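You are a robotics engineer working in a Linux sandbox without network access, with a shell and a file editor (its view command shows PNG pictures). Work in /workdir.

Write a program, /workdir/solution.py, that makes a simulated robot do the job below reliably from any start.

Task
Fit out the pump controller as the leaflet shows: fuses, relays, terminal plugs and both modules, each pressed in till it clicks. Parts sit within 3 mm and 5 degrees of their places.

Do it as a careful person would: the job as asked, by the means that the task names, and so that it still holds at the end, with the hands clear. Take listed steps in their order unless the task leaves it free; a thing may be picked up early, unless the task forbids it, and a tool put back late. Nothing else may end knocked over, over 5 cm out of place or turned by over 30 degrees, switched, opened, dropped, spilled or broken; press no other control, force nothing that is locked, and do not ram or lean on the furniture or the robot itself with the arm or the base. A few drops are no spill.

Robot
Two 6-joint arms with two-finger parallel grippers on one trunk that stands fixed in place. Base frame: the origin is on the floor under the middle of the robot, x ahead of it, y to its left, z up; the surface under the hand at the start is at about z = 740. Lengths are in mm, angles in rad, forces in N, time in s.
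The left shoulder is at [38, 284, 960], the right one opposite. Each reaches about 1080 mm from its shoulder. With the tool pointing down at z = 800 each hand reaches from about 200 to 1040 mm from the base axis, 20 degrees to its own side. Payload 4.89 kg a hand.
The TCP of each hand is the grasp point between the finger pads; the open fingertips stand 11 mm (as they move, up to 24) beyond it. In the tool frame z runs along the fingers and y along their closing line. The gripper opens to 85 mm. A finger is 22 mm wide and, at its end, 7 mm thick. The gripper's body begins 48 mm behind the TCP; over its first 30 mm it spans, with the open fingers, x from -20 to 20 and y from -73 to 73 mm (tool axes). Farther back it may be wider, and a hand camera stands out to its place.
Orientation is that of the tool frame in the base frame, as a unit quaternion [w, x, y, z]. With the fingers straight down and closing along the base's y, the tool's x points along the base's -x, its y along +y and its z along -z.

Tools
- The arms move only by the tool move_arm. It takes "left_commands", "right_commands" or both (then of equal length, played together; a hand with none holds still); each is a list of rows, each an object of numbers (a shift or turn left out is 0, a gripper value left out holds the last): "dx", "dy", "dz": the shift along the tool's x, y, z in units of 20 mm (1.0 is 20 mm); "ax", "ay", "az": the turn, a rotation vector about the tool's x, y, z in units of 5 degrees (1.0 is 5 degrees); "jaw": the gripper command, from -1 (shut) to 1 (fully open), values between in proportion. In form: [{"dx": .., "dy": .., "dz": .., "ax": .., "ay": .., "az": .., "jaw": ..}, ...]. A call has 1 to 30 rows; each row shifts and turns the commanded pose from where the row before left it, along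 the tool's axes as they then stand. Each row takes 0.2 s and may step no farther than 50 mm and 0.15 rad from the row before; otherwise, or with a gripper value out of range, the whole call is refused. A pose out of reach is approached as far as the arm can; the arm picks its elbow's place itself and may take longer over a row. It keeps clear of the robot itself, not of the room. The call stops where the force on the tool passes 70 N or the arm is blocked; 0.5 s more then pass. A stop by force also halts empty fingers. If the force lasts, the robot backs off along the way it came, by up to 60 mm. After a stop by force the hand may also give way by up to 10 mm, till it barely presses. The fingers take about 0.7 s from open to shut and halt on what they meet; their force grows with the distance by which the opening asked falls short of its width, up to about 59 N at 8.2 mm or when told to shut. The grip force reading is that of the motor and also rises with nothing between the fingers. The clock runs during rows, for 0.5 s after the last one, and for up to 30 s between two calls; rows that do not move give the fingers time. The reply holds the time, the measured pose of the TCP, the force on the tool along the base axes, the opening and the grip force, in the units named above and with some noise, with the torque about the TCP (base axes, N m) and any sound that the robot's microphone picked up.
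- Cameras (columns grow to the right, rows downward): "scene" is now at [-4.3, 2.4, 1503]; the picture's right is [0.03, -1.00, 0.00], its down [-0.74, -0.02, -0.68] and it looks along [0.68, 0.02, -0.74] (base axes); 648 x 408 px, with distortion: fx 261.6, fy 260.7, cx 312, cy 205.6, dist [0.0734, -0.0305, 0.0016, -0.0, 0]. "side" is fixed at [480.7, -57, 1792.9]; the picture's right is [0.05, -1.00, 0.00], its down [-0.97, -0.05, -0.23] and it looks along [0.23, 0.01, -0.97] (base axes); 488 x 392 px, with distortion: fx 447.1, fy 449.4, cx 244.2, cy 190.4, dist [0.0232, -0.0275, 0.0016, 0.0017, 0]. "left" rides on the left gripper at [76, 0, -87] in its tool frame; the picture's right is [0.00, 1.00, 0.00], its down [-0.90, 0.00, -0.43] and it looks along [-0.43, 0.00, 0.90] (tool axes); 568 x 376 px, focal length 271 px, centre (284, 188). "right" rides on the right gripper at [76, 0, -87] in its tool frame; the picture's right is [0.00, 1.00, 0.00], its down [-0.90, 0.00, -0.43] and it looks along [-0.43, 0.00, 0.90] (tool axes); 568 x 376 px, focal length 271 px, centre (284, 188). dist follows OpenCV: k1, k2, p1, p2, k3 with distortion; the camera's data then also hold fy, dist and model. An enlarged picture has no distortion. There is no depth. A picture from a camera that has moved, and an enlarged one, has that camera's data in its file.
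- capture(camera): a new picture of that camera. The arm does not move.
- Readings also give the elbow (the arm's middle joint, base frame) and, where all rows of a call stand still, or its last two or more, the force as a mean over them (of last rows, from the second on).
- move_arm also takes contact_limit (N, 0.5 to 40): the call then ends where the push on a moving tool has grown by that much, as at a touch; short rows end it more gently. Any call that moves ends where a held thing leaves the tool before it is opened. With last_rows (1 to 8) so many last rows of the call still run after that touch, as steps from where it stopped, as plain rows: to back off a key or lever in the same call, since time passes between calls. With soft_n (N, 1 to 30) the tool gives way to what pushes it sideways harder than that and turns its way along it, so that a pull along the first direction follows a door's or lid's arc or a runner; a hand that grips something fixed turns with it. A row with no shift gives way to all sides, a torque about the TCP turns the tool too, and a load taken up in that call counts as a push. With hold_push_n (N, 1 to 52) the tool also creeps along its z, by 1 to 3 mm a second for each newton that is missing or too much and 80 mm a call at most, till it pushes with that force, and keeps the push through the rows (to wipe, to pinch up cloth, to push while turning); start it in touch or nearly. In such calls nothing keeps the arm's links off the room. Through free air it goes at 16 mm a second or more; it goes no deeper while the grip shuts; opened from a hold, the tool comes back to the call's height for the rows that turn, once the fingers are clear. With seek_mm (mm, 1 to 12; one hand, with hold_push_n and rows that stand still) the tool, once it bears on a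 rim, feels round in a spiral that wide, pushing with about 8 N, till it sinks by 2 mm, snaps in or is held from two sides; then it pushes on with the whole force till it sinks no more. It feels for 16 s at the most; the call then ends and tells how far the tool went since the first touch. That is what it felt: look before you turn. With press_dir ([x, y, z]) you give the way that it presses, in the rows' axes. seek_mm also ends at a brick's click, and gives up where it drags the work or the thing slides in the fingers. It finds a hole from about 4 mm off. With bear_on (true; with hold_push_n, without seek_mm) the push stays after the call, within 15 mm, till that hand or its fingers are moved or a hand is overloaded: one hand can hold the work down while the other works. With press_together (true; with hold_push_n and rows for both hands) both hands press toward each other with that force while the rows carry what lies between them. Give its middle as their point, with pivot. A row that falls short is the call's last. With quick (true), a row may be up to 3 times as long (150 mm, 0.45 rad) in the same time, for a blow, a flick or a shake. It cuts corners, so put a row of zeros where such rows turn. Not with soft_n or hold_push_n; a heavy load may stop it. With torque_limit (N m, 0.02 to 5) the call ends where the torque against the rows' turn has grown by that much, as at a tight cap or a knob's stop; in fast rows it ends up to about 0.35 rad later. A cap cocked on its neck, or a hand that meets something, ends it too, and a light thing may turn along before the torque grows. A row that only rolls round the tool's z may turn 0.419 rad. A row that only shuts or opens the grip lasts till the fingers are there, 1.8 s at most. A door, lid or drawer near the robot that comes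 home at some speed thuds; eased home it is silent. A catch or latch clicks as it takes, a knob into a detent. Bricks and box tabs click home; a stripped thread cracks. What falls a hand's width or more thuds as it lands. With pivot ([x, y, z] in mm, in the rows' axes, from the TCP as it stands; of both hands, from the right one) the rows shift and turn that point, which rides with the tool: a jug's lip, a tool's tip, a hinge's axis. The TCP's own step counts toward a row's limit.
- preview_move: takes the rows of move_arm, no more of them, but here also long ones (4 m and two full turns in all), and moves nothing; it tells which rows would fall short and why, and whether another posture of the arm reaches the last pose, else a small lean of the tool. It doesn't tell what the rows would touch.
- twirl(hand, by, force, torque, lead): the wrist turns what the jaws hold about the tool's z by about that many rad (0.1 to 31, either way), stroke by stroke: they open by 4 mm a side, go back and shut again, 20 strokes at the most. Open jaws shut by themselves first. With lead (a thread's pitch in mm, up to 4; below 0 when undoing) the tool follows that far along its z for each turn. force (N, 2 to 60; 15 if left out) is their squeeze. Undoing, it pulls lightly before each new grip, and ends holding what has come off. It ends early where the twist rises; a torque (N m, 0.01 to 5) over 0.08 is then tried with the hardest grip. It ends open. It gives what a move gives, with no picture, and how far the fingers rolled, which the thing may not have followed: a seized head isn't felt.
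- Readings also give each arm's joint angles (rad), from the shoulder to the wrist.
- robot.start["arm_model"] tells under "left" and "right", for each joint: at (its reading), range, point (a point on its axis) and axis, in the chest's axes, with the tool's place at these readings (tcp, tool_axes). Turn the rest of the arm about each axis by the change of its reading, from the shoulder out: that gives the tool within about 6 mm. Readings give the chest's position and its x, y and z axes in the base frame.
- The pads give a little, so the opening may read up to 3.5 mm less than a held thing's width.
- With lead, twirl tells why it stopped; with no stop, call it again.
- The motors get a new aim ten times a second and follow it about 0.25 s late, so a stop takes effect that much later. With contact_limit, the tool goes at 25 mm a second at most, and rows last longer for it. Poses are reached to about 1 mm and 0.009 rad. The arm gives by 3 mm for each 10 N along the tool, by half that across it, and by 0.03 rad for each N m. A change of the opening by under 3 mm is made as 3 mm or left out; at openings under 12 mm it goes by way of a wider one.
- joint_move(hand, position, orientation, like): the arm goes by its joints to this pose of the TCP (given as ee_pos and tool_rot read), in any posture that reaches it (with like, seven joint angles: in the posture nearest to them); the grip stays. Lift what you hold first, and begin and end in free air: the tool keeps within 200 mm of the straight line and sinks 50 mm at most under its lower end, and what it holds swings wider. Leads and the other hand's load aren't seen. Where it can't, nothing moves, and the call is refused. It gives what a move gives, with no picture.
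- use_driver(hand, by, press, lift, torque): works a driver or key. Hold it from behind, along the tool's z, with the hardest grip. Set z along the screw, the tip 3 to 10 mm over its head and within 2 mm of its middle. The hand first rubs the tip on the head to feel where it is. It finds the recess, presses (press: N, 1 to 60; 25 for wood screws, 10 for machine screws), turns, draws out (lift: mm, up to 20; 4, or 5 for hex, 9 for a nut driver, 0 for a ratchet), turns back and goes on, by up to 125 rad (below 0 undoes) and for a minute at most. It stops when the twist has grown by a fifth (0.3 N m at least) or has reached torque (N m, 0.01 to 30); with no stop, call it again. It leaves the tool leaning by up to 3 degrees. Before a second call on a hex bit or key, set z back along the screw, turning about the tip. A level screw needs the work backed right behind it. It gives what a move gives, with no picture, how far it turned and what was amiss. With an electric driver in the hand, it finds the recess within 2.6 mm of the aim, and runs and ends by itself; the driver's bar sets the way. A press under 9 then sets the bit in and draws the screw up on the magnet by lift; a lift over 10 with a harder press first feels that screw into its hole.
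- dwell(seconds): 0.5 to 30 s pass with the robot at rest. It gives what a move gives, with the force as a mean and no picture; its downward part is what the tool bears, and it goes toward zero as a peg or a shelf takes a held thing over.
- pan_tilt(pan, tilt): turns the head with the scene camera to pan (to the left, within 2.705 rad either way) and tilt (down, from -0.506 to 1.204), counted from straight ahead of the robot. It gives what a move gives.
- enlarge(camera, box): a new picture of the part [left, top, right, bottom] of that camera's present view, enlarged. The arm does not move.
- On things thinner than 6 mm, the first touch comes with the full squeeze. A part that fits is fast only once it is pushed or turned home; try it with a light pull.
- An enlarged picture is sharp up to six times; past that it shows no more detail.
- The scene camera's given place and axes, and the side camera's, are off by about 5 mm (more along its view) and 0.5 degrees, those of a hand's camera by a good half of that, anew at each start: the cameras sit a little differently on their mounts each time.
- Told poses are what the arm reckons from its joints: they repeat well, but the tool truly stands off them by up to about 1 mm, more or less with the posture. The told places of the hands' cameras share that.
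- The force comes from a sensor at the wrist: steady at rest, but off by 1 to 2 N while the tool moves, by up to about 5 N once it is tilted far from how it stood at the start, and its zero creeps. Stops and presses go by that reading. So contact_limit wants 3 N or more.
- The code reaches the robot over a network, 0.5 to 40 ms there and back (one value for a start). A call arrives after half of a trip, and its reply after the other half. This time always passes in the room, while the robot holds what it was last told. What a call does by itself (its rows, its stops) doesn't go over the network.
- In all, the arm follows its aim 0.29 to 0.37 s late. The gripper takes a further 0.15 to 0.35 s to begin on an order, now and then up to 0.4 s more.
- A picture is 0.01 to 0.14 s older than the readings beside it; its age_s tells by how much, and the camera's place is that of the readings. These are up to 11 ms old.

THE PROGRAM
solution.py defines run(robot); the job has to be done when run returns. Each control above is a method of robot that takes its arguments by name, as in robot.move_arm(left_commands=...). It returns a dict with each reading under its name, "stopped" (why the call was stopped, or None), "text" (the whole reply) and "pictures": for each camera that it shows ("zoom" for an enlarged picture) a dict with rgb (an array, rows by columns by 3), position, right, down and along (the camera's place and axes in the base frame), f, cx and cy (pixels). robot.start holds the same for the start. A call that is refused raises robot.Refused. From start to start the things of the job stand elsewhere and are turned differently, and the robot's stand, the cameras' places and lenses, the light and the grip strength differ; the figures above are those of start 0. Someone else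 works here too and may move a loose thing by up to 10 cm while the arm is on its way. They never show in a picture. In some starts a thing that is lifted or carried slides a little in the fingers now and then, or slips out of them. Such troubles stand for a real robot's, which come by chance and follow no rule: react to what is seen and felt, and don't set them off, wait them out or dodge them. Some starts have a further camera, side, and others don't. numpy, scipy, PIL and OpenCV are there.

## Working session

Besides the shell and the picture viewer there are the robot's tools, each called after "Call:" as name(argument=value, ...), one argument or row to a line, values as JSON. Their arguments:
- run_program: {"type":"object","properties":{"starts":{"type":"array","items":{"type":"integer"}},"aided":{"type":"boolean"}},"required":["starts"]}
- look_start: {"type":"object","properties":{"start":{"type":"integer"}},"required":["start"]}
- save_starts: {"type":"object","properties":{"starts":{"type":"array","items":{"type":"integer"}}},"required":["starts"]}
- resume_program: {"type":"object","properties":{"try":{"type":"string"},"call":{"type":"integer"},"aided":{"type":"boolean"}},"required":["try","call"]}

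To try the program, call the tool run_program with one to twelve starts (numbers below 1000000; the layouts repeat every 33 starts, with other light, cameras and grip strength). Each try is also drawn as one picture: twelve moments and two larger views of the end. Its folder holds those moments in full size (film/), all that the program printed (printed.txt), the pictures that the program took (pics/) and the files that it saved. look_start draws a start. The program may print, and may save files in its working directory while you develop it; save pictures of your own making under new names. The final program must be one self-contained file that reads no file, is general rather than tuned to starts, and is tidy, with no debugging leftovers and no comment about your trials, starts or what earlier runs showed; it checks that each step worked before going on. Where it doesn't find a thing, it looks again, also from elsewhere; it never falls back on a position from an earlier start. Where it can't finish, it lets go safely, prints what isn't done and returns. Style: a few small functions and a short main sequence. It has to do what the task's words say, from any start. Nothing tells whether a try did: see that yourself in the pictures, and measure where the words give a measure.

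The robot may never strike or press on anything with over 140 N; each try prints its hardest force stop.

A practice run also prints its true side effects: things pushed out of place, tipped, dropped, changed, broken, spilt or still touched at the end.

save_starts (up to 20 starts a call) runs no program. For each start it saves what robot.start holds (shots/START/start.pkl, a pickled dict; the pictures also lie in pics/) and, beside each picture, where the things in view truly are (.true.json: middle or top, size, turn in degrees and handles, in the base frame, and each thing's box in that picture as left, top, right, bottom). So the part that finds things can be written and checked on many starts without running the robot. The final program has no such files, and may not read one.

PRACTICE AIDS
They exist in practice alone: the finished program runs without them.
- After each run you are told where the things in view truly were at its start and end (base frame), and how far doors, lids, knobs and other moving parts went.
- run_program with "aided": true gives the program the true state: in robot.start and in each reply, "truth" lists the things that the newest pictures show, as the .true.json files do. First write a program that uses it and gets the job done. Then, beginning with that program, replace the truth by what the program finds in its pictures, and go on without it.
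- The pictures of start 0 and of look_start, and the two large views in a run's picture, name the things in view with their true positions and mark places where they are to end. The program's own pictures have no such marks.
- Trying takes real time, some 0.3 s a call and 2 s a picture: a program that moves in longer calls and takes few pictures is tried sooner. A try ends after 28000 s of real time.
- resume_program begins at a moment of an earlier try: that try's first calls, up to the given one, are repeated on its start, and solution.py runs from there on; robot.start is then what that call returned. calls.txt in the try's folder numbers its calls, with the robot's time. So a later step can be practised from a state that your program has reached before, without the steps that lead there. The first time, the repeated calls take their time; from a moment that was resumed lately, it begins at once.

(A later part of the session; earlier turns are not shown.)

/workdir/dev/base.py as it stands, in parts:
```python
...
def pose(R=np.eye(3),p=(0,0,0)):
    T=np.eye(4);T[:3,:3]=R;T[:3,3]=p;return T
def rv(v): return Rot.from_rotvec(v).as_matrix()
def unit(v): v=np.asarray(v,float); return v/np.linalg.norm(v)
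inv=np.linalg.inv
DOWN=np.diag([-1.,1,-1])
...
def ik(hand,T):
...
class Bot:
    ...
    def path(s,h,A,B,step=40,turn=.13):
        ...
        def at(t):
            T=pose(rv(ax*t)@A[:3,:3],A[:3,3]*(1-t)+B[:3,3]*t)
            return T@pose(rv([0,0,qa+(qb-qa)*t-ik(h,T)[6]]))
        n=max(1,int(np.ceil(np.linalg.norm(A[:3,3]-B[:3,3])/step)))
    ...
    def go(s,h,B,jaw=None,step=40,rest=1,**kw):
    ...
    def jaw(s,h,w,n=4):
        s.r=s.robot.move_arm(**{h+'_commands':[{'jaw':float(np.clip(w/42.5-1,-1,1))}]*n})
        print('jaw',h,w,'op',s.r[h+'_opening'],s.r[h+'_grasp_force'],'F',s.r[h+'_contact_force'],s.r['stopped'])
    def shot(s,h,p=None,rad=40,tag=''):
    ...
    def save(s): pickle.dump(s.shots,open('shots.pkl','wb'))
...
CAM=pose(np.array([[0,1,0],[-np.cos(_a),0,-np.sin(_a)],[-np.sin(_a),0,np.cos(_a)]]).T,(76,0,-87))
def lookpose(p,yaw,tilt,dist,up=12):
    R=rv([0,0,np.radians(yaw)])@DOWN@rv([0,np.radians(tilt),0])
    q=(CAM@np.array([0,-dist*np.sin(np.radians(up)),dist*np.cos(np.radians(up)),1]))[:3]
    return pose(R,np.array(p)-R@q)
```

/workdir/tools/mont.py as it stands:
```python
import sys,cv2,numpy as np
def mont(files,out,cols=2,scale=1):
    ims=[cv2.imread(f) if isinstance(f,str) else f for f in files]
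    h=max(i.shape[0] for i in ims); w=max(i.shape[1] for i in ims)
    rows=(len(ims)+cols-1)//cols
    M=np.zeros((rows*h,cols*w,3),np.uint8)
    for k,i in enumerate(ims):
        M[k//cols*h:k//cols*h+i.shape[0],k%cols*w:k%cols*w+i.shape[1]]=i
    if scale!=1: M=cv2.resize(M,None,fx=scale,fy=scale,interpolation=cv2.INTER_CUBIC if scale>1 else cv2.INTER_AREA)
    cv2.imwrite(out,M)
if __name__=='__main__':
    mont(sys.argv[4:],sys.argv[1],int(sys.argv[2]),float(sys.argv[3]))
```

```bash
cd /workdir; sed -i 's/return T@pose(rv(\[0,0,qa+(qb-qa)\*t-ik(h,T)\[6\]\]))/return T@pose(rv([0,0,(qa+(qb-qa)*t-ik(h,T)[6])*(1 if h=="right" else -1)]))/' dev/base.py
cat > dev/e1.py <<'E'
def run(robot):
    b=Bot(robot)
    b.go('right',pose(DOWN,(450,-420,1000)))
    def around(h,name,p,yaws,rad,dist=200,tilt=-10):
        for yaw in yaws:
            T=lookpose(p,yaw,tilt,dist)
            q=ik(h,T)
            if abs(q[6])>3.0 or q[3]<.25: continue
            b.go(h,T,rest=2); b.shot(h,p,rad,name)
    around('left','relay',(713,300,761),(-155,-113,-68,-23,22,67,112,157),30)
    around('left','fuse',(685,120,745),(130,85,-5,-95),22)
    around('left','relay2',(832,161,751),(-130,-85,-40,5,50,95,140),30,tilt=-20)
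    around('left','boardL',(709,310,751),(125,35,-55,-145),130,300,0)
    b.shot('left',None,tag='wide')
    b.go('left',pose(DOWN,(450,420,1000)))
    around('right','plugO',(717,-162,748),(-126,-81,-36,9,54,99,144),22,tilt=-20)
    around('right','plugB',(679,-287,748),(128,83,38,-7,-52,-97,-142),25,tilt=-20)
    around('right','plugG',(850,-283,758),(-146,-101,-56,-11,34,79,124),20,tilt=-20)
    around('right','net',(898,-266,759),(137,92,47,2,-43,-88,-133,-170),36,tilt=-20)
    around('right','disp',(846,-388,753),(-120,-75,-30,15,60,105,150),38,tilt=-20,dist=230)
    around('right','boardR',(800,-285,751),(125,35,-55,-145),130,300,0)
    around('right','ctrl',(653,-34,755),(-145,-90,0,90,145),170,330,5)
    b.save()
E
cat dev/base.py dev/e1.py > solution.py
```

```text
(no output)
```

Call:
run_program(
  starts=[0],
  aided=true,
)

```text
start 0: the program ran to its end; ended at 178 s after 131 calls; force stops 0; side effects: none; picture: runs/005_start0/film.png
truly, at the start (base frame, mm): pump controller middle [653.0, -34.0, 762.0], turned 0.0 degrees; pump relay middle [713.0, 300.0, 761.0], turned -113.0 degrees; pump fuse middle [685.0, 120.0, 745.0], turned 85.0 degrees; pump relay middle [917.0, 3.0, 751.0], turned -7.0 degrees; pump fuse middle [746.0, 83.0, 745.0], turned 36.0 degrees; pump relay middle [832.0, 161.0, 751.0], turned -40.0 degrees; pump fuse middle [949.0, 225.0, 745.0], turned 101.0 degrees; terminal plug middle [850.0, -283.0, 758.0], turned -146.0 degrees; terminal plug middle [717.0, -162.0, 748.0], turned -36.0 degrees; terminal plug middle [679.0, -287.0, 748.0], turned 38.0 degrees; network module middle [898.0, -266.0, 759.0], turned -88.0 degrees; display module middle [846.0, -388.0, 753.0], turned 60.0 degrees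; parts board middle [709.0, 310.0, 751.0], turned -99.0 degrees
truly, at the end (base frame, mm): pump controller middle [653.0, -34.0, 762.0], turned 0.0 degrees; pump relay middle [713.0, 300.0, 761.0], turned -113.0 degrees; pump fuse middle [685.0, 120.0, 745.0], turned 85.0 degrees; pump relay middle [917.0, 3.0, 751.0], turned -7.0 degrees; pump fuse middle [746.0, 83.0, 745.0], turned 36.0 degrees; pump relay middle [832.0, 161.0, 751.0], turned -40.0 degrees; pump fuse middle [949.0, 225.0, 745.0], turned 101.0 degrees; terminal plug middle [850.0, -283.0, 758.0], turned -146.0 degrees; terminal plug middle [717.0, -162.0, 748.0], turned -36.0 degrees; terminal plug middle [679.0, -287.0, 748.0], turned 38.0 degrees; network module middle [898.0, -266.0, 759.0], turned -88.0 degrees; display module middle [846.0, -388.0, 753.0], turned 60.0 degrees; parts board middle [709.0, 310.0, 751.0], turned -99.0 degrees; parts board middle [800.0, -285.0, 751.0], turned -90.0 degrees; stock carton middle [780.0, 530.0, 770.0], turned -87.0 degrees; leaflet middle [1063.0, -30.0, 873.0], turned -89.0 degrees
85.3 0.0 []
shot 45 net real 0.5
go right 9 real 1.4 t 128.7 err [-0.4 -0.5  0.3] [ 0.01 -0.04  0.02] None F [0.9, -0.8, 0.5] op 85.3 0.0 []
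shot 46 net real 0.4
go right 9 real 1.2 t 131.1 err [0.5 0.1 0.2] [ 0.18  0.11 -0.16] None F [1.0, -0.9, 0.6] op 85.3 0.0 []
shot 47 net real 0.7
go right 9 real 1.5 t 133.6 err [-0.2 -0.1 -0.5] [-0.24  0.19 -0.1 ] None F [0.4, -0.6, 0.7] op 85.3 0.1 []
shot 48 net real 0.5
go right 7 real 1.4 t 135.6 err [-0.2 -0.2  0.1] [-0.07 -0.13  0.06] None F [-0.2, 0.0, 0.8] op 85.3 0.1 []
shot 49 disp real 0.5
go right 9 real 1.5 t 138.0 err [ 0.   0.3 -0.9] [0.25 0.07 0.02] None F [0.5, -0.7, 0.7] op 85.3 0.1 []
shot 50 disp real 0.6
go right 9 real 1.5 t 140.5 err [ 0.2 -0.3  0.4] [-0.05 -0.15 -0.08] None F [1.0, -0.8, 0.7] op 85.3 0.0 []
shot 51 disp real 0.4
go right 9 real 1.4 t 142.9 err [-0.1 -0.5  0.7] [ 0.15 -0.21  0.26] None F [0.5, -0.9, 0.7] op 85.3 0.1 []
shot 52 disp real 0.5
go right 9 real 1.3 t 145.4 err [-0.2  0.1 -0.1] [-0.42 -0.04 -0.14] None F [0.3, 0.4, 0.2] op 85.3 0.1 []
shot 53 disp real 0.7
go right 9 real 1.7 t 147.8 err [-0.9 -0.2  0.2] [0.06 0.38 0.15] None F [-0.5, 0.5, -0.1] op 85.3 0.1 []
shot 54 disp real 0.5
go right 9 real 1.7 t 150.3 err [-0.4  0.6 -0. ] [-0.09 -0.14 -0.33] None F [-1.1, 1.0, -0.3] op 85.3 0.1 []
shot 55 disp real 0.5
go right 7 real 1.5 t 152.3 err [ 0.8 -0.6  0. ] [-0.05 -0.1   0.13] None F [0.1, -0.2, 0.7] op 85.3 0.1 []
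shot 56 boardR real 0.5
go right 15 real 2.3 t 156.0 err [-0.4  0.8 -0.7] [ 0.03 -0.11 -0.02] None F [-0.3, -0.1, 0.8] op 85.3 0.1 []
shot 57 boardR real 1.0
go right 15 real 2.5 t 159.6 err [-1.1  0.1  1.2] [ 0.15 -0.21  0.03] None F [0.3, -0.1, 0.0] op 85.3 0.2 []
shot 58 boardR real 0.7
go right 15 real 2.0 t 163.2 err [-0.2 -0.6 -0.4] [-0.07  0.22 -0.17] None F [-0.1, 0.0, 0.4] op 85.3 0.1 []
shot 59 boardR real 0.7
go right 10 real 1.6 t 165.9 err [ 0.8  0.4 -1. ] [0.33 0.03 0.07] None F [-0.1, -0.2, 0.7] op 85.3 0.1 []
shot 60 ctrl real 1.1
go right 10 real 1.6 t 168.5 err [ 0.4 -0.3  0.1] [0.15 0.02 0.25] None F [0.0, 0.4, 0.9] op 85.3 0.1 []
shot 61 ctrl real 0.7
go right 15 real 2.1 t 172.2 err [-0.1 -0.2  0.1] [ 0.35 -0.07 -0.1 ] None F [-0.6, -0.4, 0.4] op 85.3 0.0 []
shot 62 ctrl real 0.6
go right 15 real 2.2 t 175.8 err [-0.1  0.1 -0.1] [ 0.17 -0.3  -0.07] None F [0.5, -0.3, 0.3] op 85.3 0.0 []
shot 63 ctrl real 0.9
go right 10 real 1.7 t 178.5 err [ 0.  -0.   0.2] [0.02 0.04 0.06] None F [0.3, 0.1, 0.5] op 85.3 0.0 []
shot 64 ctrl real 0.6
```

```bash
cd /workdir; d=$(ls -d runs/* | tail -1); cat > tools/sh.py <<'E'
import sys,pickle,cv2,numpy as np
sys.path.insert(0,'/workdir/tools')
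from mont import mont
S=pickle.load(open(sys.argv[1]+'/shots.pkl','rb')); out,cols,scale=sys.argv[2],int(sys.argv[3]),float(sys.argv[4])
ims=[]
for i,s in enumerate(S):
    if s['tag'] in sys.argv[5:] or str(i) in sys.argv[5:]:
        im=np.ascontiguousarray(s['rgb'][:,:,::-1]); cv2.putText(im,f"{i} {s['tag']}",(4,20),0,.7,(0,255,255),2); ims.append(im)
mont(ims,out,cols,scale)
E
python3 tools/sh.py $d /tmp/m.png 4 0.8 relay2 fuse wide boardL; python3 tools/sh.py $d /tmp/m2.png 4 0.8 plugO net  
```

```text
(no output)
```

View /tmp/m.png

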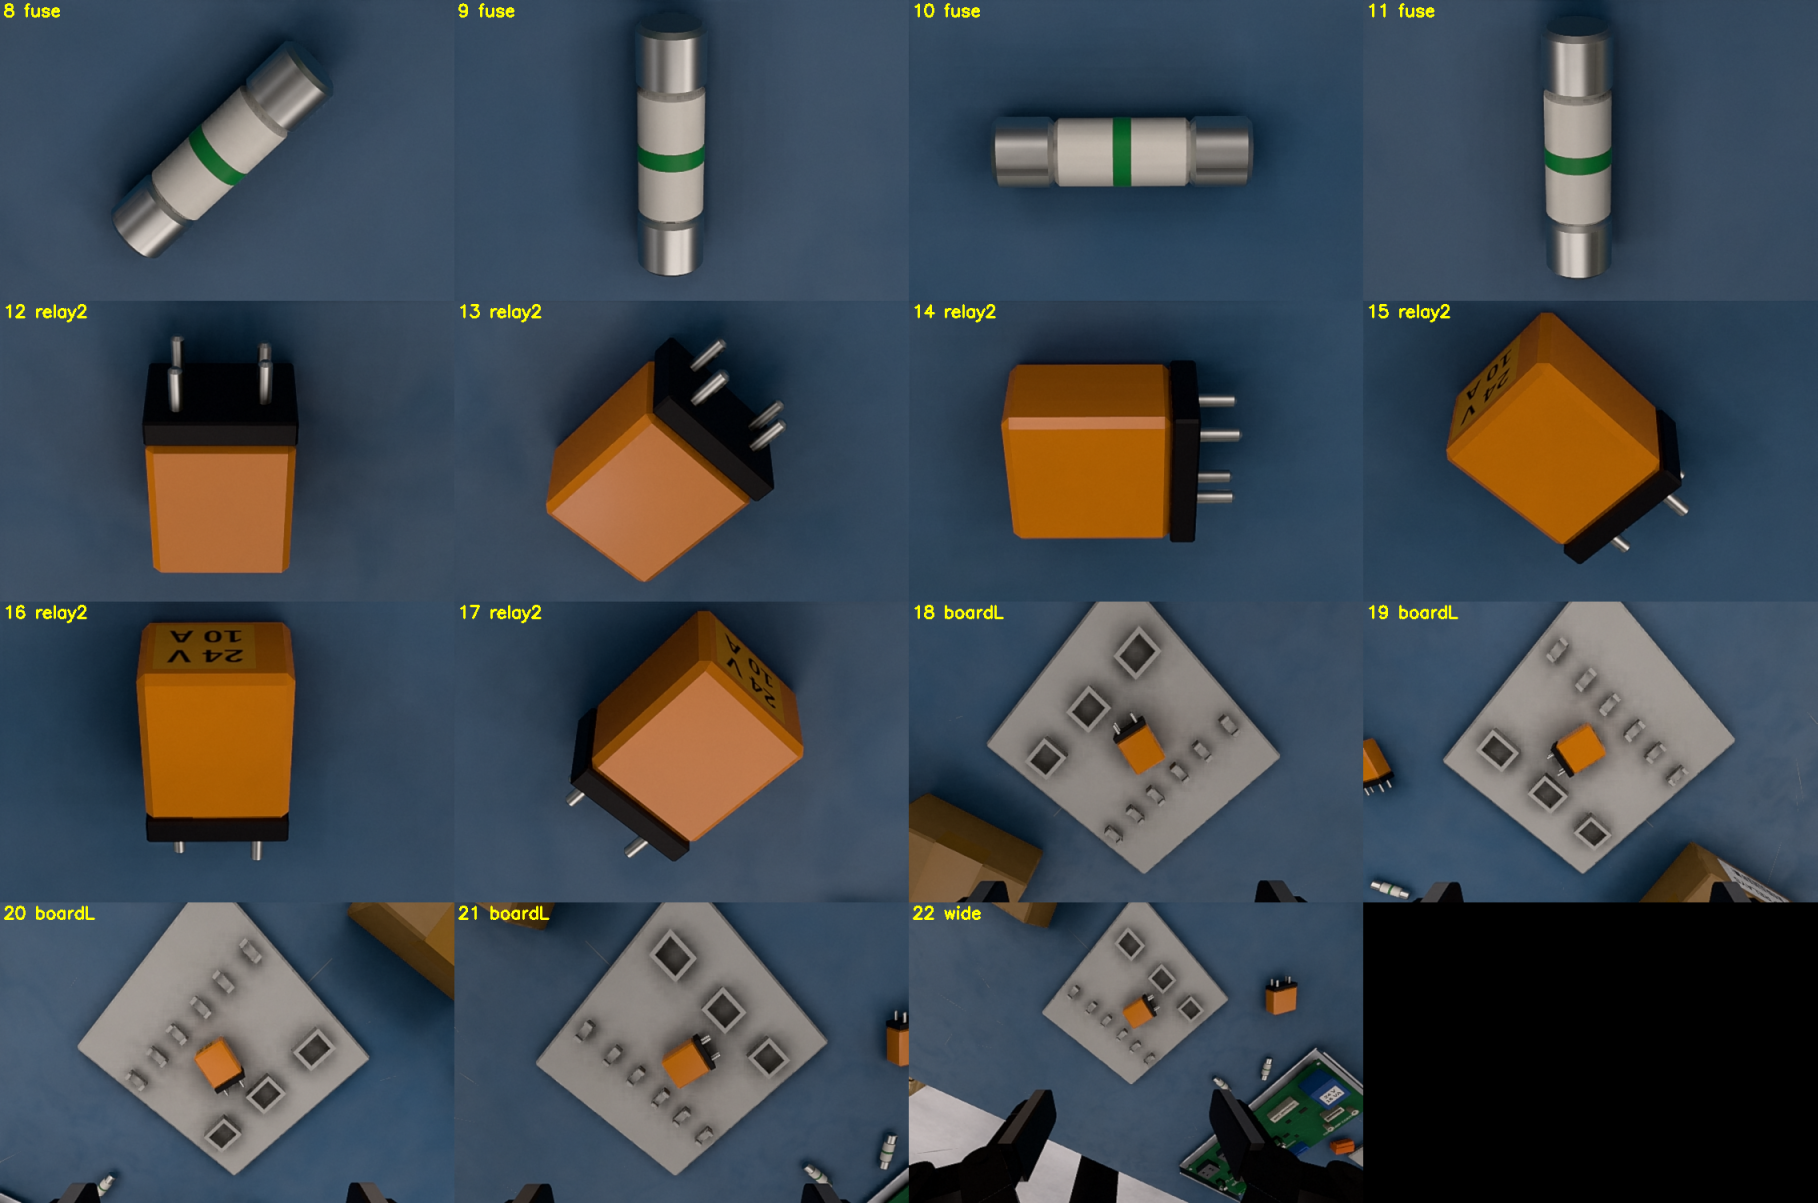

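View /tmp/m2.png

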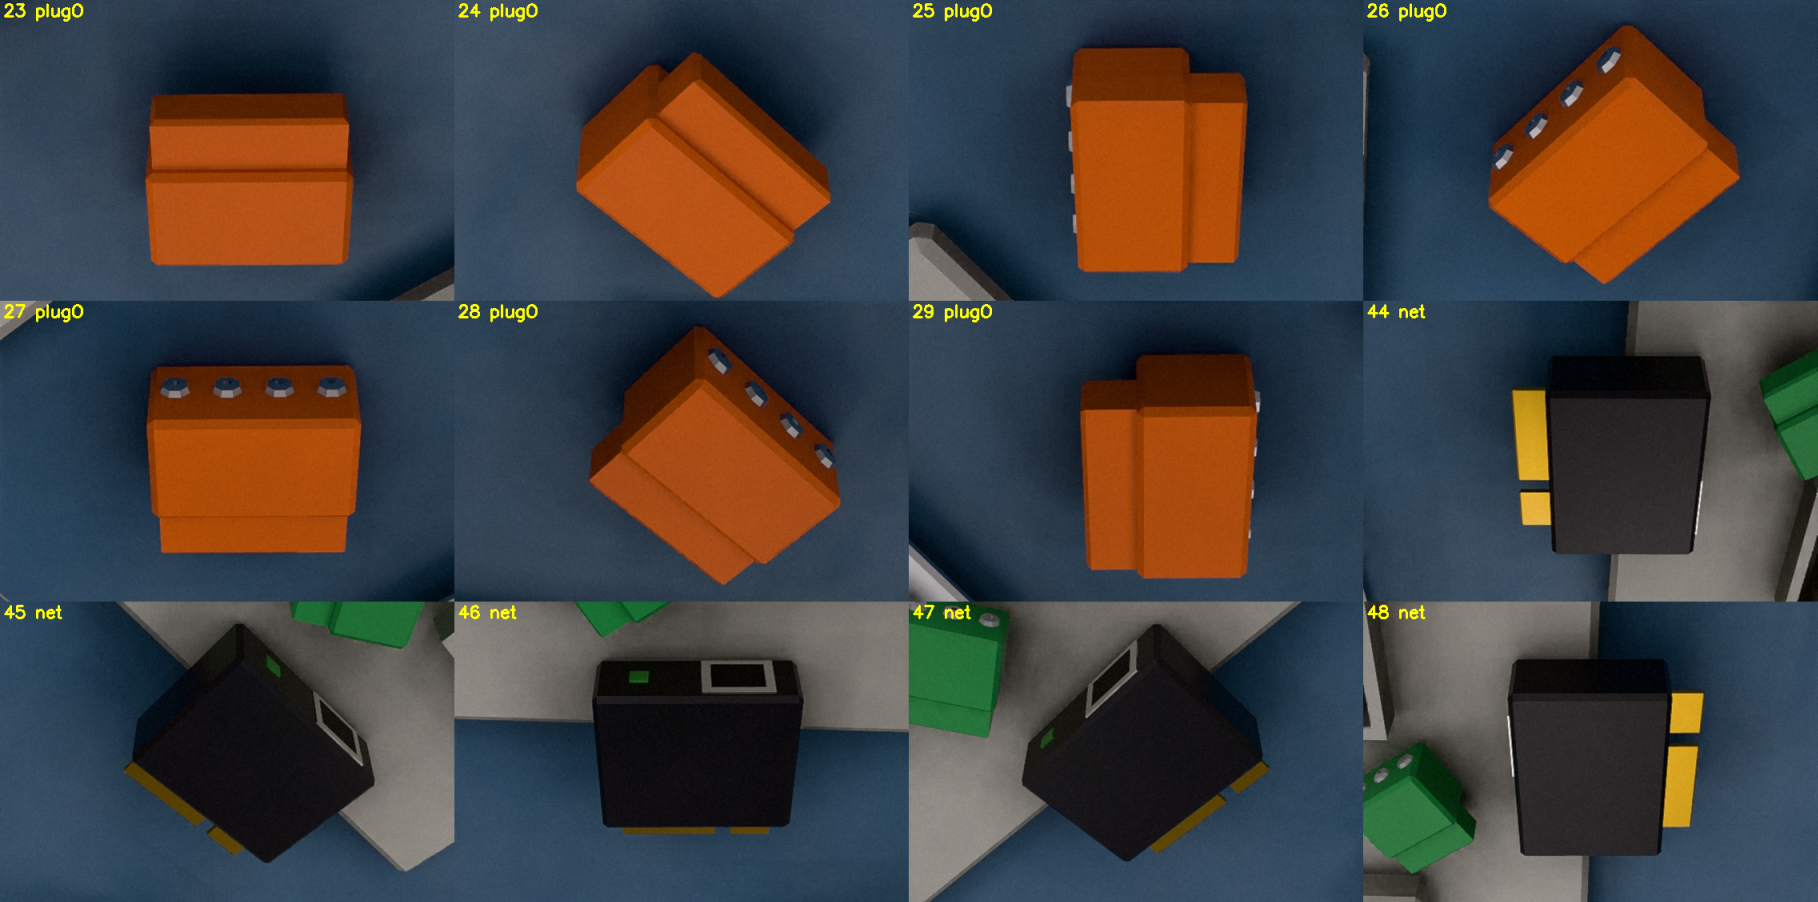

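```bash
cd /workdir; d=runs/005_start0; python3 tools/sh.py $d /tmp/m.png 3 1.0 49 51 53 55 56 57 61 62 63
```

```text
(no output)
```

View /tmp/m.png

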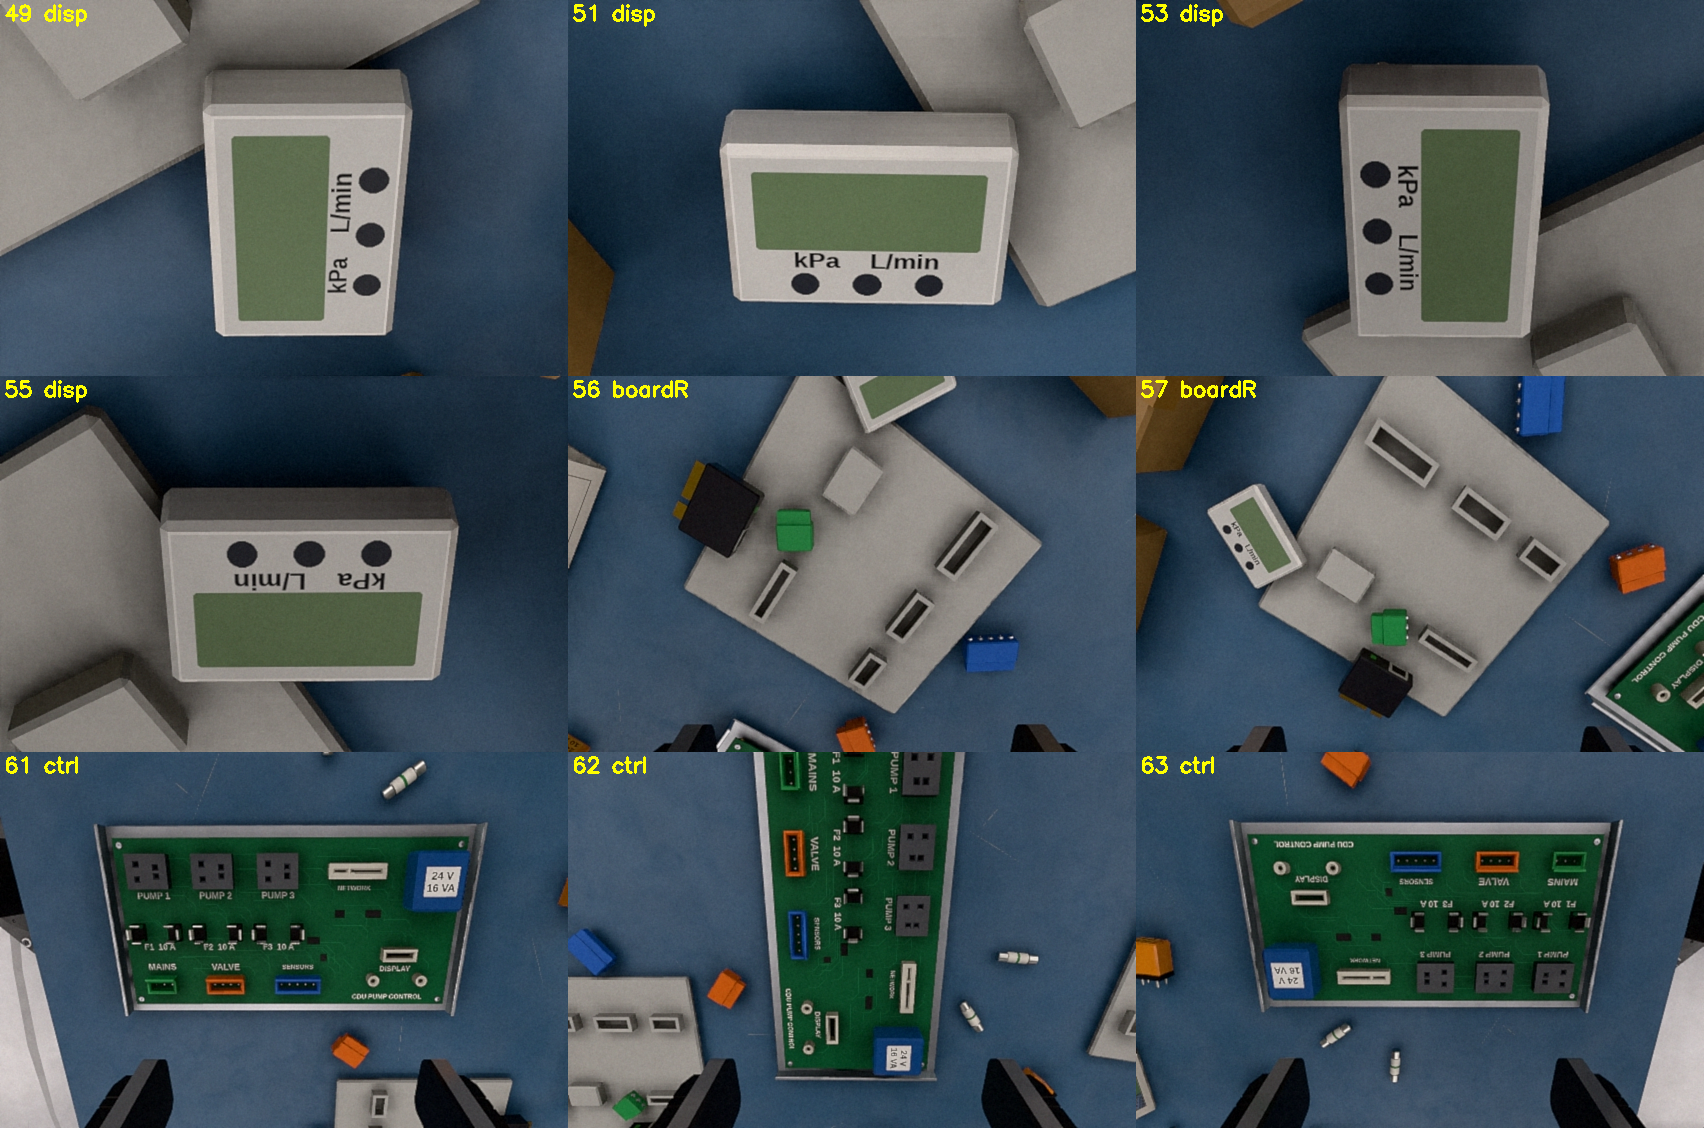

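```bash
cd /workdir; cat > dev/e2.py <<'E'
def Rz(a): return rv([0,0,np.radians(a)])
def campose(p,direction,dist,upv=(0,0,1),up=10):
    z=unit(direction); x=unit(np.cross(z,upv)); y=np.cross(z,x)
    C=pose(np.array([x,y,z]).T@rv([np.radians(-up),0,0]),np.array(p)-z*dist)
    return C@inv(CAM)
def run(robot):
    b=Bot(robot)
    def around(h,name,p,yaws,rad,dist=200,tilt=-10):
        for yaw in yaws:
            T=lookpose(p,yaw,tilt,dist)
            q=ik(h,T)
            if abs(q[6])>3.0 or q[3]<.25: continue
            b.go(h,T,rest=2); b.shot(h,p,rad,name)
    b.go('right',pose(DOWN,(450,-420,1000)))
    C=np.array([653,-34,755.])
    around('left','ctrlL',C,(-145,-90,0,90,145),130,300,5)
    around('left','ctrlL',C+[60,0,0],(120,30,-60,-150),90,200,-10)
    b.go('left',pose(DOWN,(450,420,1000)))
    spots={'rs':(-60,42),'clip':(-60,-12),'hs':(-52,-55),'ns':(50,42),'ds':(95,-38),'tr':(120,42),'hg':(-110,-55),'hb':(10,-55)}
    for yaw in (-90,0,90,150):
        for cx in (-55,80):
            b.go('right',lookpose(C+[cx,0,0],yaw,-10,230),rest=2)
            b.shot('right',C+[cx,0,0],100,'ctrlR')
            for k,(x,y) in spots.items():
                if abs(x-cx)<68: b.shot('right',C+[x,y,0],28 if k in('ds','tr') else 22,k)
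    P=np.array([600,0,1050.])
    b.go('right',pose(DOWN,P),rest=2)
    b.go('left',campose(P+[0,0,90],(0,-1,-.0),330,(0,0,1),up=25),rest=2); print(b.r['left_joint angles'])
    for yaw,ws in ((90,(85,45,20,0)),(0,(0,85))):
        b.go('right',pose(Rz(yaw)@DOWN,P),rest=2)
        for w in ws:
            b.jaw('right',w,6); b.shot('left',P+[0,0,35],55,'grip'); b.shot('right',None,tag='own')
        b.shot('left',P+[0,0,110],170,'gripw')
    b.go('left',campose(P,(0,-1,-.35),230,(0,0,1),up=20),rest=2); print(b.r['left_joint angles'])
    for name,p,yaw,z,w in (('plugH',(717,-162),-36+90,762,30),('netH',(898,-266),-88+90,772,46),('dispH',(846,-388),60-90,773,56)):
        T=pose(Rz(yaw)@DOWN,(*p,z)); U=pose(p=(0,0,70))@T
        b.go('right',U,jaw=w+16,rest=2); b.go('right',T,step=15); b.shot('right',None,tag='own'); b.jaw('right',0,6); b.go('right',U,step=15)
        b.shot('right',None,tag='own'); b.shot('right',(b.T('right')@[0,0,14,1])[:3],35,name+'o')
        for a in (-135,-90,-45,0,45,90,135):
            V=pose(rv([np.radians(50),0,0])@Rz(a)@DOWN,P)
            if abs(ik('right',V)[6])>3: continue
            b.go('right',V,rest=2); b.shot('left',(b.T('right')@[0,0,14,1])[:3],w*.5+12,name)
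        b.go('right',pose(p=(0,0,100))@U); b.go('right',U); b.go('right',T,step=15); b.jaw('right',w+16,5); b.go('right',U)
    b.save()
E
cat dev/base.py dev/e2.py > solution.py
```

```text
(no output)
```

Call:
run_program(
  starts=[0],
  aided=true,
)

```text
start 0: the program ran to its end; ended at 220 s after 172 calls; force stops 0; side effects: none; picture: runs/006_start0/film.png
truly, at the start (base frame, mm): pump controller middle [653.0, -34.0, 762.0], turned 0.0 degrees; pump relay middle [713.0, 300.0, 761.0], turned -113.0 degrees; pump fuse middle [685.0, 120.0, 745.0], turned 85.0 degrees; pump relay middle [917.0, 3.0, 751.0], turned -7.0 degrees; pump fuse middle [746.0, 83.0, 745.0], turned 36.0 degrees; pump relay middle [832.0, 161.0, 751.0], turned -40.0 degrees; pump fuse middle [949.0, 225.0, 745.0], turned 101.0 degrees; terminal plug middle [850.0, -283.0, 758.0], turned -146.0 degrees; terminal plug middle [717.0, -162.0, 748.0], turned -36.0 degrees; terminal plug middle [679.0, -287.0, 748.0], turned 38.0 degrees; network module middle [898.0, -266.0, 759.0], turned -88.0 degrees; display module middle [846.0, -388.0, 753.0], turned 60.0 degrees; parts board middle [709.0, 310.0, 751.0], turned -99.0 degrees
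truly, at the end (base frame, mm): pump controller middle [653.0, -34.0, 762.0], turned 0.0 degrees; pump relay middle [713.0, 300.0, 761.0], turned -113.0 degrees; pump fuse middle [685.0, 120.0, 745.0], turned 85.0 degrees; pump relay middle [917.0, 3.0, 751.0], turned -7.0 degrees; pump fuse middle [746.0, 83.0, 745.0], turned 36.0 degrees; pump relay middle [832.0, 161.0, 751.0], turned -40.0 degrees; pump fuse middle [949.0, 225.0, 745.0], turned 101.0 degrees; terminal plug middle [850.0, -283.0, 758.0], turned -145.0 degrees; terminal plug middle [717.0, -162.0, 748.0], turned -36.0 degrees; terminal plug middle [679.0, -287.0, 748.0], turned 38.0 degrees; network module middle [898.0, -265.0, 759.0], turned -88.0 degrees; display module middle [847.0, -388.0, 753.0], turned 60.0 degrees; parts board middle [800.0, -285.0, 751.0], turned -90.0 degrees; stock carton middle [780.0, -530.0, 770.0], turned -92.0 degrees; stock carton middle [950.0, -520.0, 770.0], turned -85.0 degrees; parts board middle [709.0, 310.0, 751.0], turned -99.0 degrees
[-1.2, 1.2, -0.4] op 46.1 57.9 []
shot 81 netH real 0.5
go right 9 real 2.6 t 167.3 err [-0.4  0.1  0.6] [0.39 0.09 0.04] None F [-1.5, 0.8, -0.5] op 46.1 58.2 []
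shot 82 netH real 0.6
go right 24 real 7.3 t 172.7 err [-1.6  1.7 -0.9] [ 0.01 -0.34 -0.52] None F [-0.5, 0.4, 0.0] op 46.1 58.1 []
go right 4 real 2.1 t 174.2 err [ 0.4 -0.3 -0.6] [-0.    0.23  0.05] None F [0.2, 0.1, 0.1] op 46.1 58.1 []
go right 6 real 2.3 t 176.0 err [-0.   0.5 -0.5] [ 0.   -0.23  0.05] None F [-0.6, 0.4, 1.7] op 46.1 58.3 []
jaw right 62 op 62.3 0.1 F [-0.1, -0.1, 0.8] None
go right 3 real 0.9 t 179.3 err [-0.2 -0.6 -0.3] [-0.    0.23  0.05] None F [-0.2, -0.5, 0.5] op 62.3 0.1 []
go right 7 real 1.6 t 181.3 err [ 0.   0.4 -0.4] [ 0.19 -0.17  0.02] None F [0.5, 0.0, 0.5] op 72.4 0.0 []
go right 6 real 1.2 t 183.1 err [0.6 0.4 0. ] [-0.22  0.06  0.02] None F [0.2, -0.1, 1.0] op 72.4 0.1 []
shot 83 own real 0.7
jaw right 0 op 56.2 57.6 F [0.1, 0.1, 3.7] None
go right 6 real 2.4 t 187.4 err [ 0.2 -0.   0.6] [ 0.19 -0.17  0.02] None F [-0.3, 0.3, -0.3] op 56.2 58.3 []
shot 84 own real 0.5
shot 85 dispHo real 0.4
go right 20 real 5.8 t 192.1 err [-0.2  0.3 -1.2] [ 0.24 -0.11  0.08] None F [-1.5, 1.7, -0.7] op 56.2 57.3 []
shot 86 dispH real 0.5
go right 9 real 2.4 t 194.5 err [-0.   0.3  0.1] [-0.    0.01  0.  ] None F [-0.9, 1.6, -0.7] op 56.2 57.5 []
shot 87 dispH real 0.6
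go right 9 real 3.3 t 196.9 err [-0.4 -0.1  0.5] [-0.35  0.    0.08] None F [-0.7, 1.6, -1.0] op 56.2 57.8 []
shot 88 dispH real 0.5
go right 9 real 3.1 t 199.4 err [-0.2 -0.   0.4] [0.2 0.  0. ] None F [-1.4, 1.6, -0.4] op 56.2 57.8 []
shot 89 dispH real 0.5
go right 9 real 2.8 t 201.8 err [-0.4 -0.2 -0.4] [0.1  0.24 0.06] None F [-0.6, 0.9, -0.8] op 56.2 57.9 []
shot 90 dispH real 0.5
go right 9 real 3.0 t 204.2 err [0.3 0.  0.1] [ 0.04 -0.2  -0.29] None F [-0.7, 1.1, -0.6] op 56.2 57.5 []
shot 91 dispH real 0.6
go right 9 real 3.1 t 206.7 err [ 0.1 -0.   0.2] [ 0.27 -0.07 -0.15] None F [-1.1, 1.3, -0.6] op 56.2 57.7 []
shot 92 dispH real 0.7
go right 29 real 8.3 t 213.1 err [ 0.3 -0.5 -1.1] [ 0.44 -0.12  0.02] None F [0.1, 0.4, 0.4] op 56.2 57.3 []
go right 4 real 1.9 t 214.6 err [ 0.1 -0.5  0.3] [0.03 0.11 0.02] None F [0.1, -0.4, 0.5] op 56.2 57.5 []
go right 6 real 2.4 t 216.4 err [ 0.2  0.5 -0.7] [-0.17 -0.19  0.02] None F [0.4, -0.5, 0.1] op 56.2 58.0 []
jaw right 72 op 72.7 0.0 F [0.0, 0.1, 0.5] None
go right 3 real 1.3 t 219.7 err [0.3 0.5 0.2] [0.09 0.33 0.02] None F [0.0, 0.1, 0.5] op 72.7 0.0 []
```

```bash
cd /workdir; d=$(ls -d runs/* | tail -1); grep -E "^jaw|^\[" $d/printed.txt; python3 tools/sh.py $d /tmp/m.png 5 0.7 rs clip hs ns ds; python3 tools/sh.py $d /tmp/m2.png 4 0.8 grip gripw
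```

```text
[-0.37, 0.445, 0.0, 1.607, 0.443, 0.365, -0.033]
jaw right 85 op 85.3 0.0 F [0.6, 0.1, 0.5] None
jaw right 45 op 45.4 0.0 F [0.0, -0.2, 0.5] None
jaw right 20 op 20.5 0.0 F [0.2, -0.2, 0.3] None
jaw right 0 op 0.0 44.1 F [0.1, 0.0, 0.4] None
jaw right 0 op 0.0 43.5 F [0.2, 0.1, 0.0] None
jaw right 85 op 85.3 0.0 F [0.4, 0.1, 0.0] None
[-0.185, 0.284, 0.0, 1.876, 1.51, 0.307, 0.895]
jaw right 0 op 30.2 58.2 F [-1.4, -0.1, 6.4] None
jaw right 46 op 46.1 0.1 F [-0.4, 0.0, 0.3] None
jaw right 0 op 46.1 58.1 F [0.1, -0.2, 0.9] None
jaw right 62 op 62.3 0.1 F [-0.1, -0.1, 0.8] None
jaw right 0 op 56.2 57.6 F [0.1, 0.1, 3.7] None
jaw right 72 op 72.7 0.0 F [0.0, 0.1, 0.5] None
```

View /tmp/m.png

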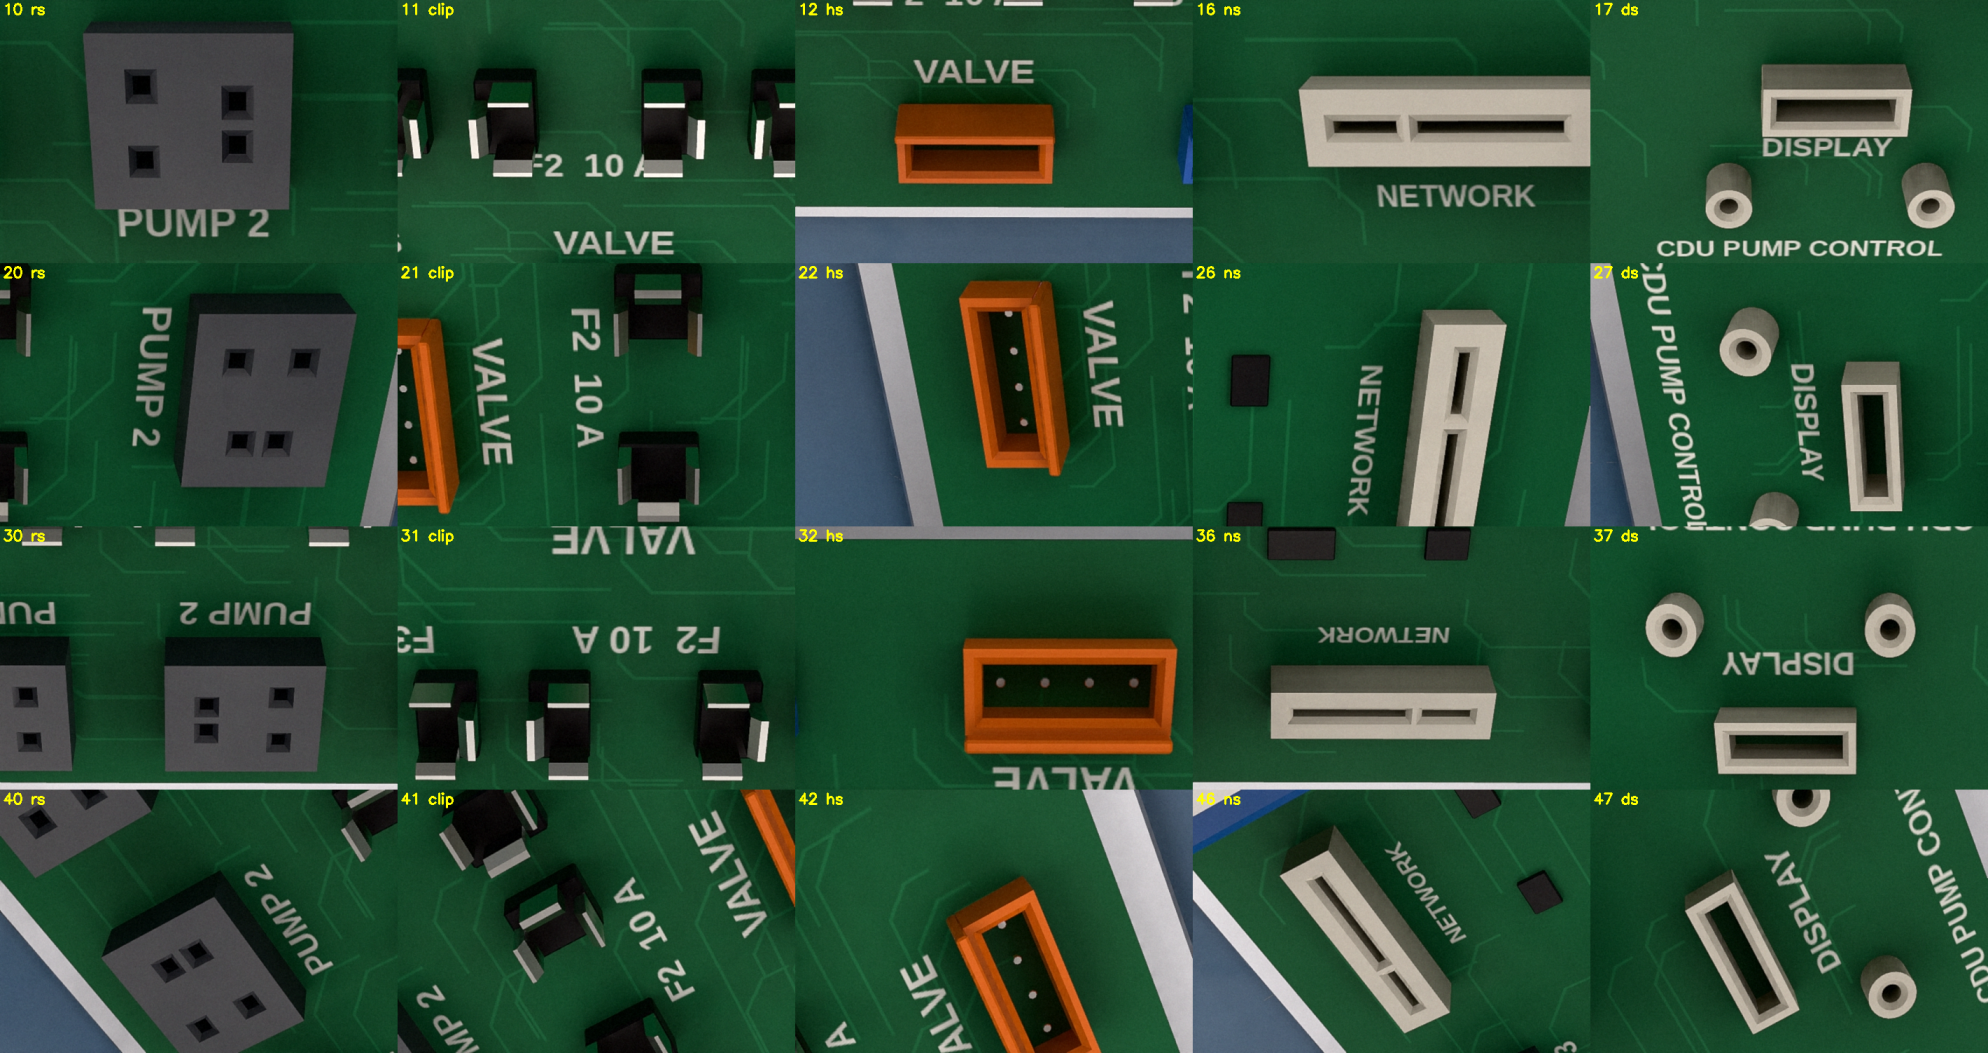

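View /tmp/m2.png

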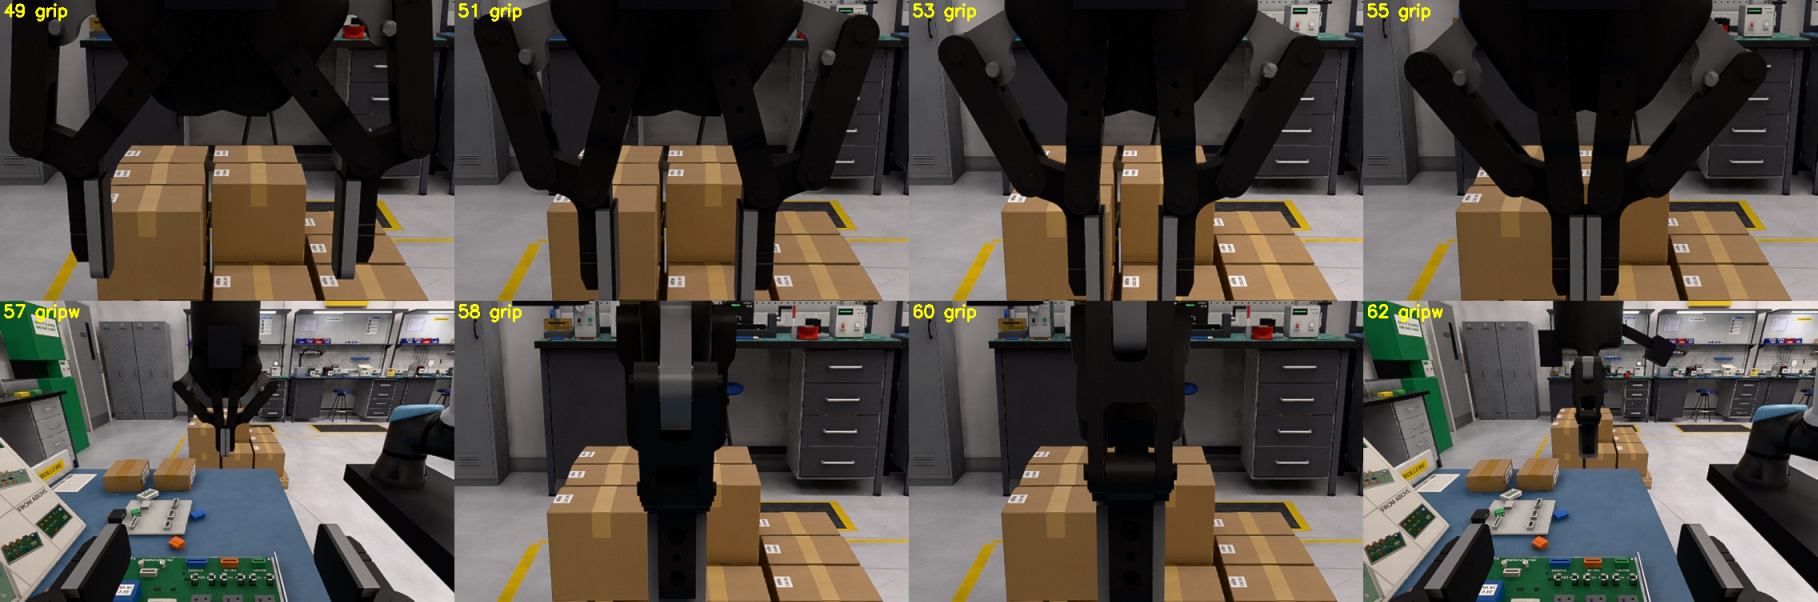

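```bash
cd /workdir; d=runs/006_start0; python3 tools/sh.py $d /tmp/m.png 5 0.7 64 65 66 67 68 69 71  74 75 76 77 79 84 85 86 87 88 89 90 91
```

```text
(no output)
```

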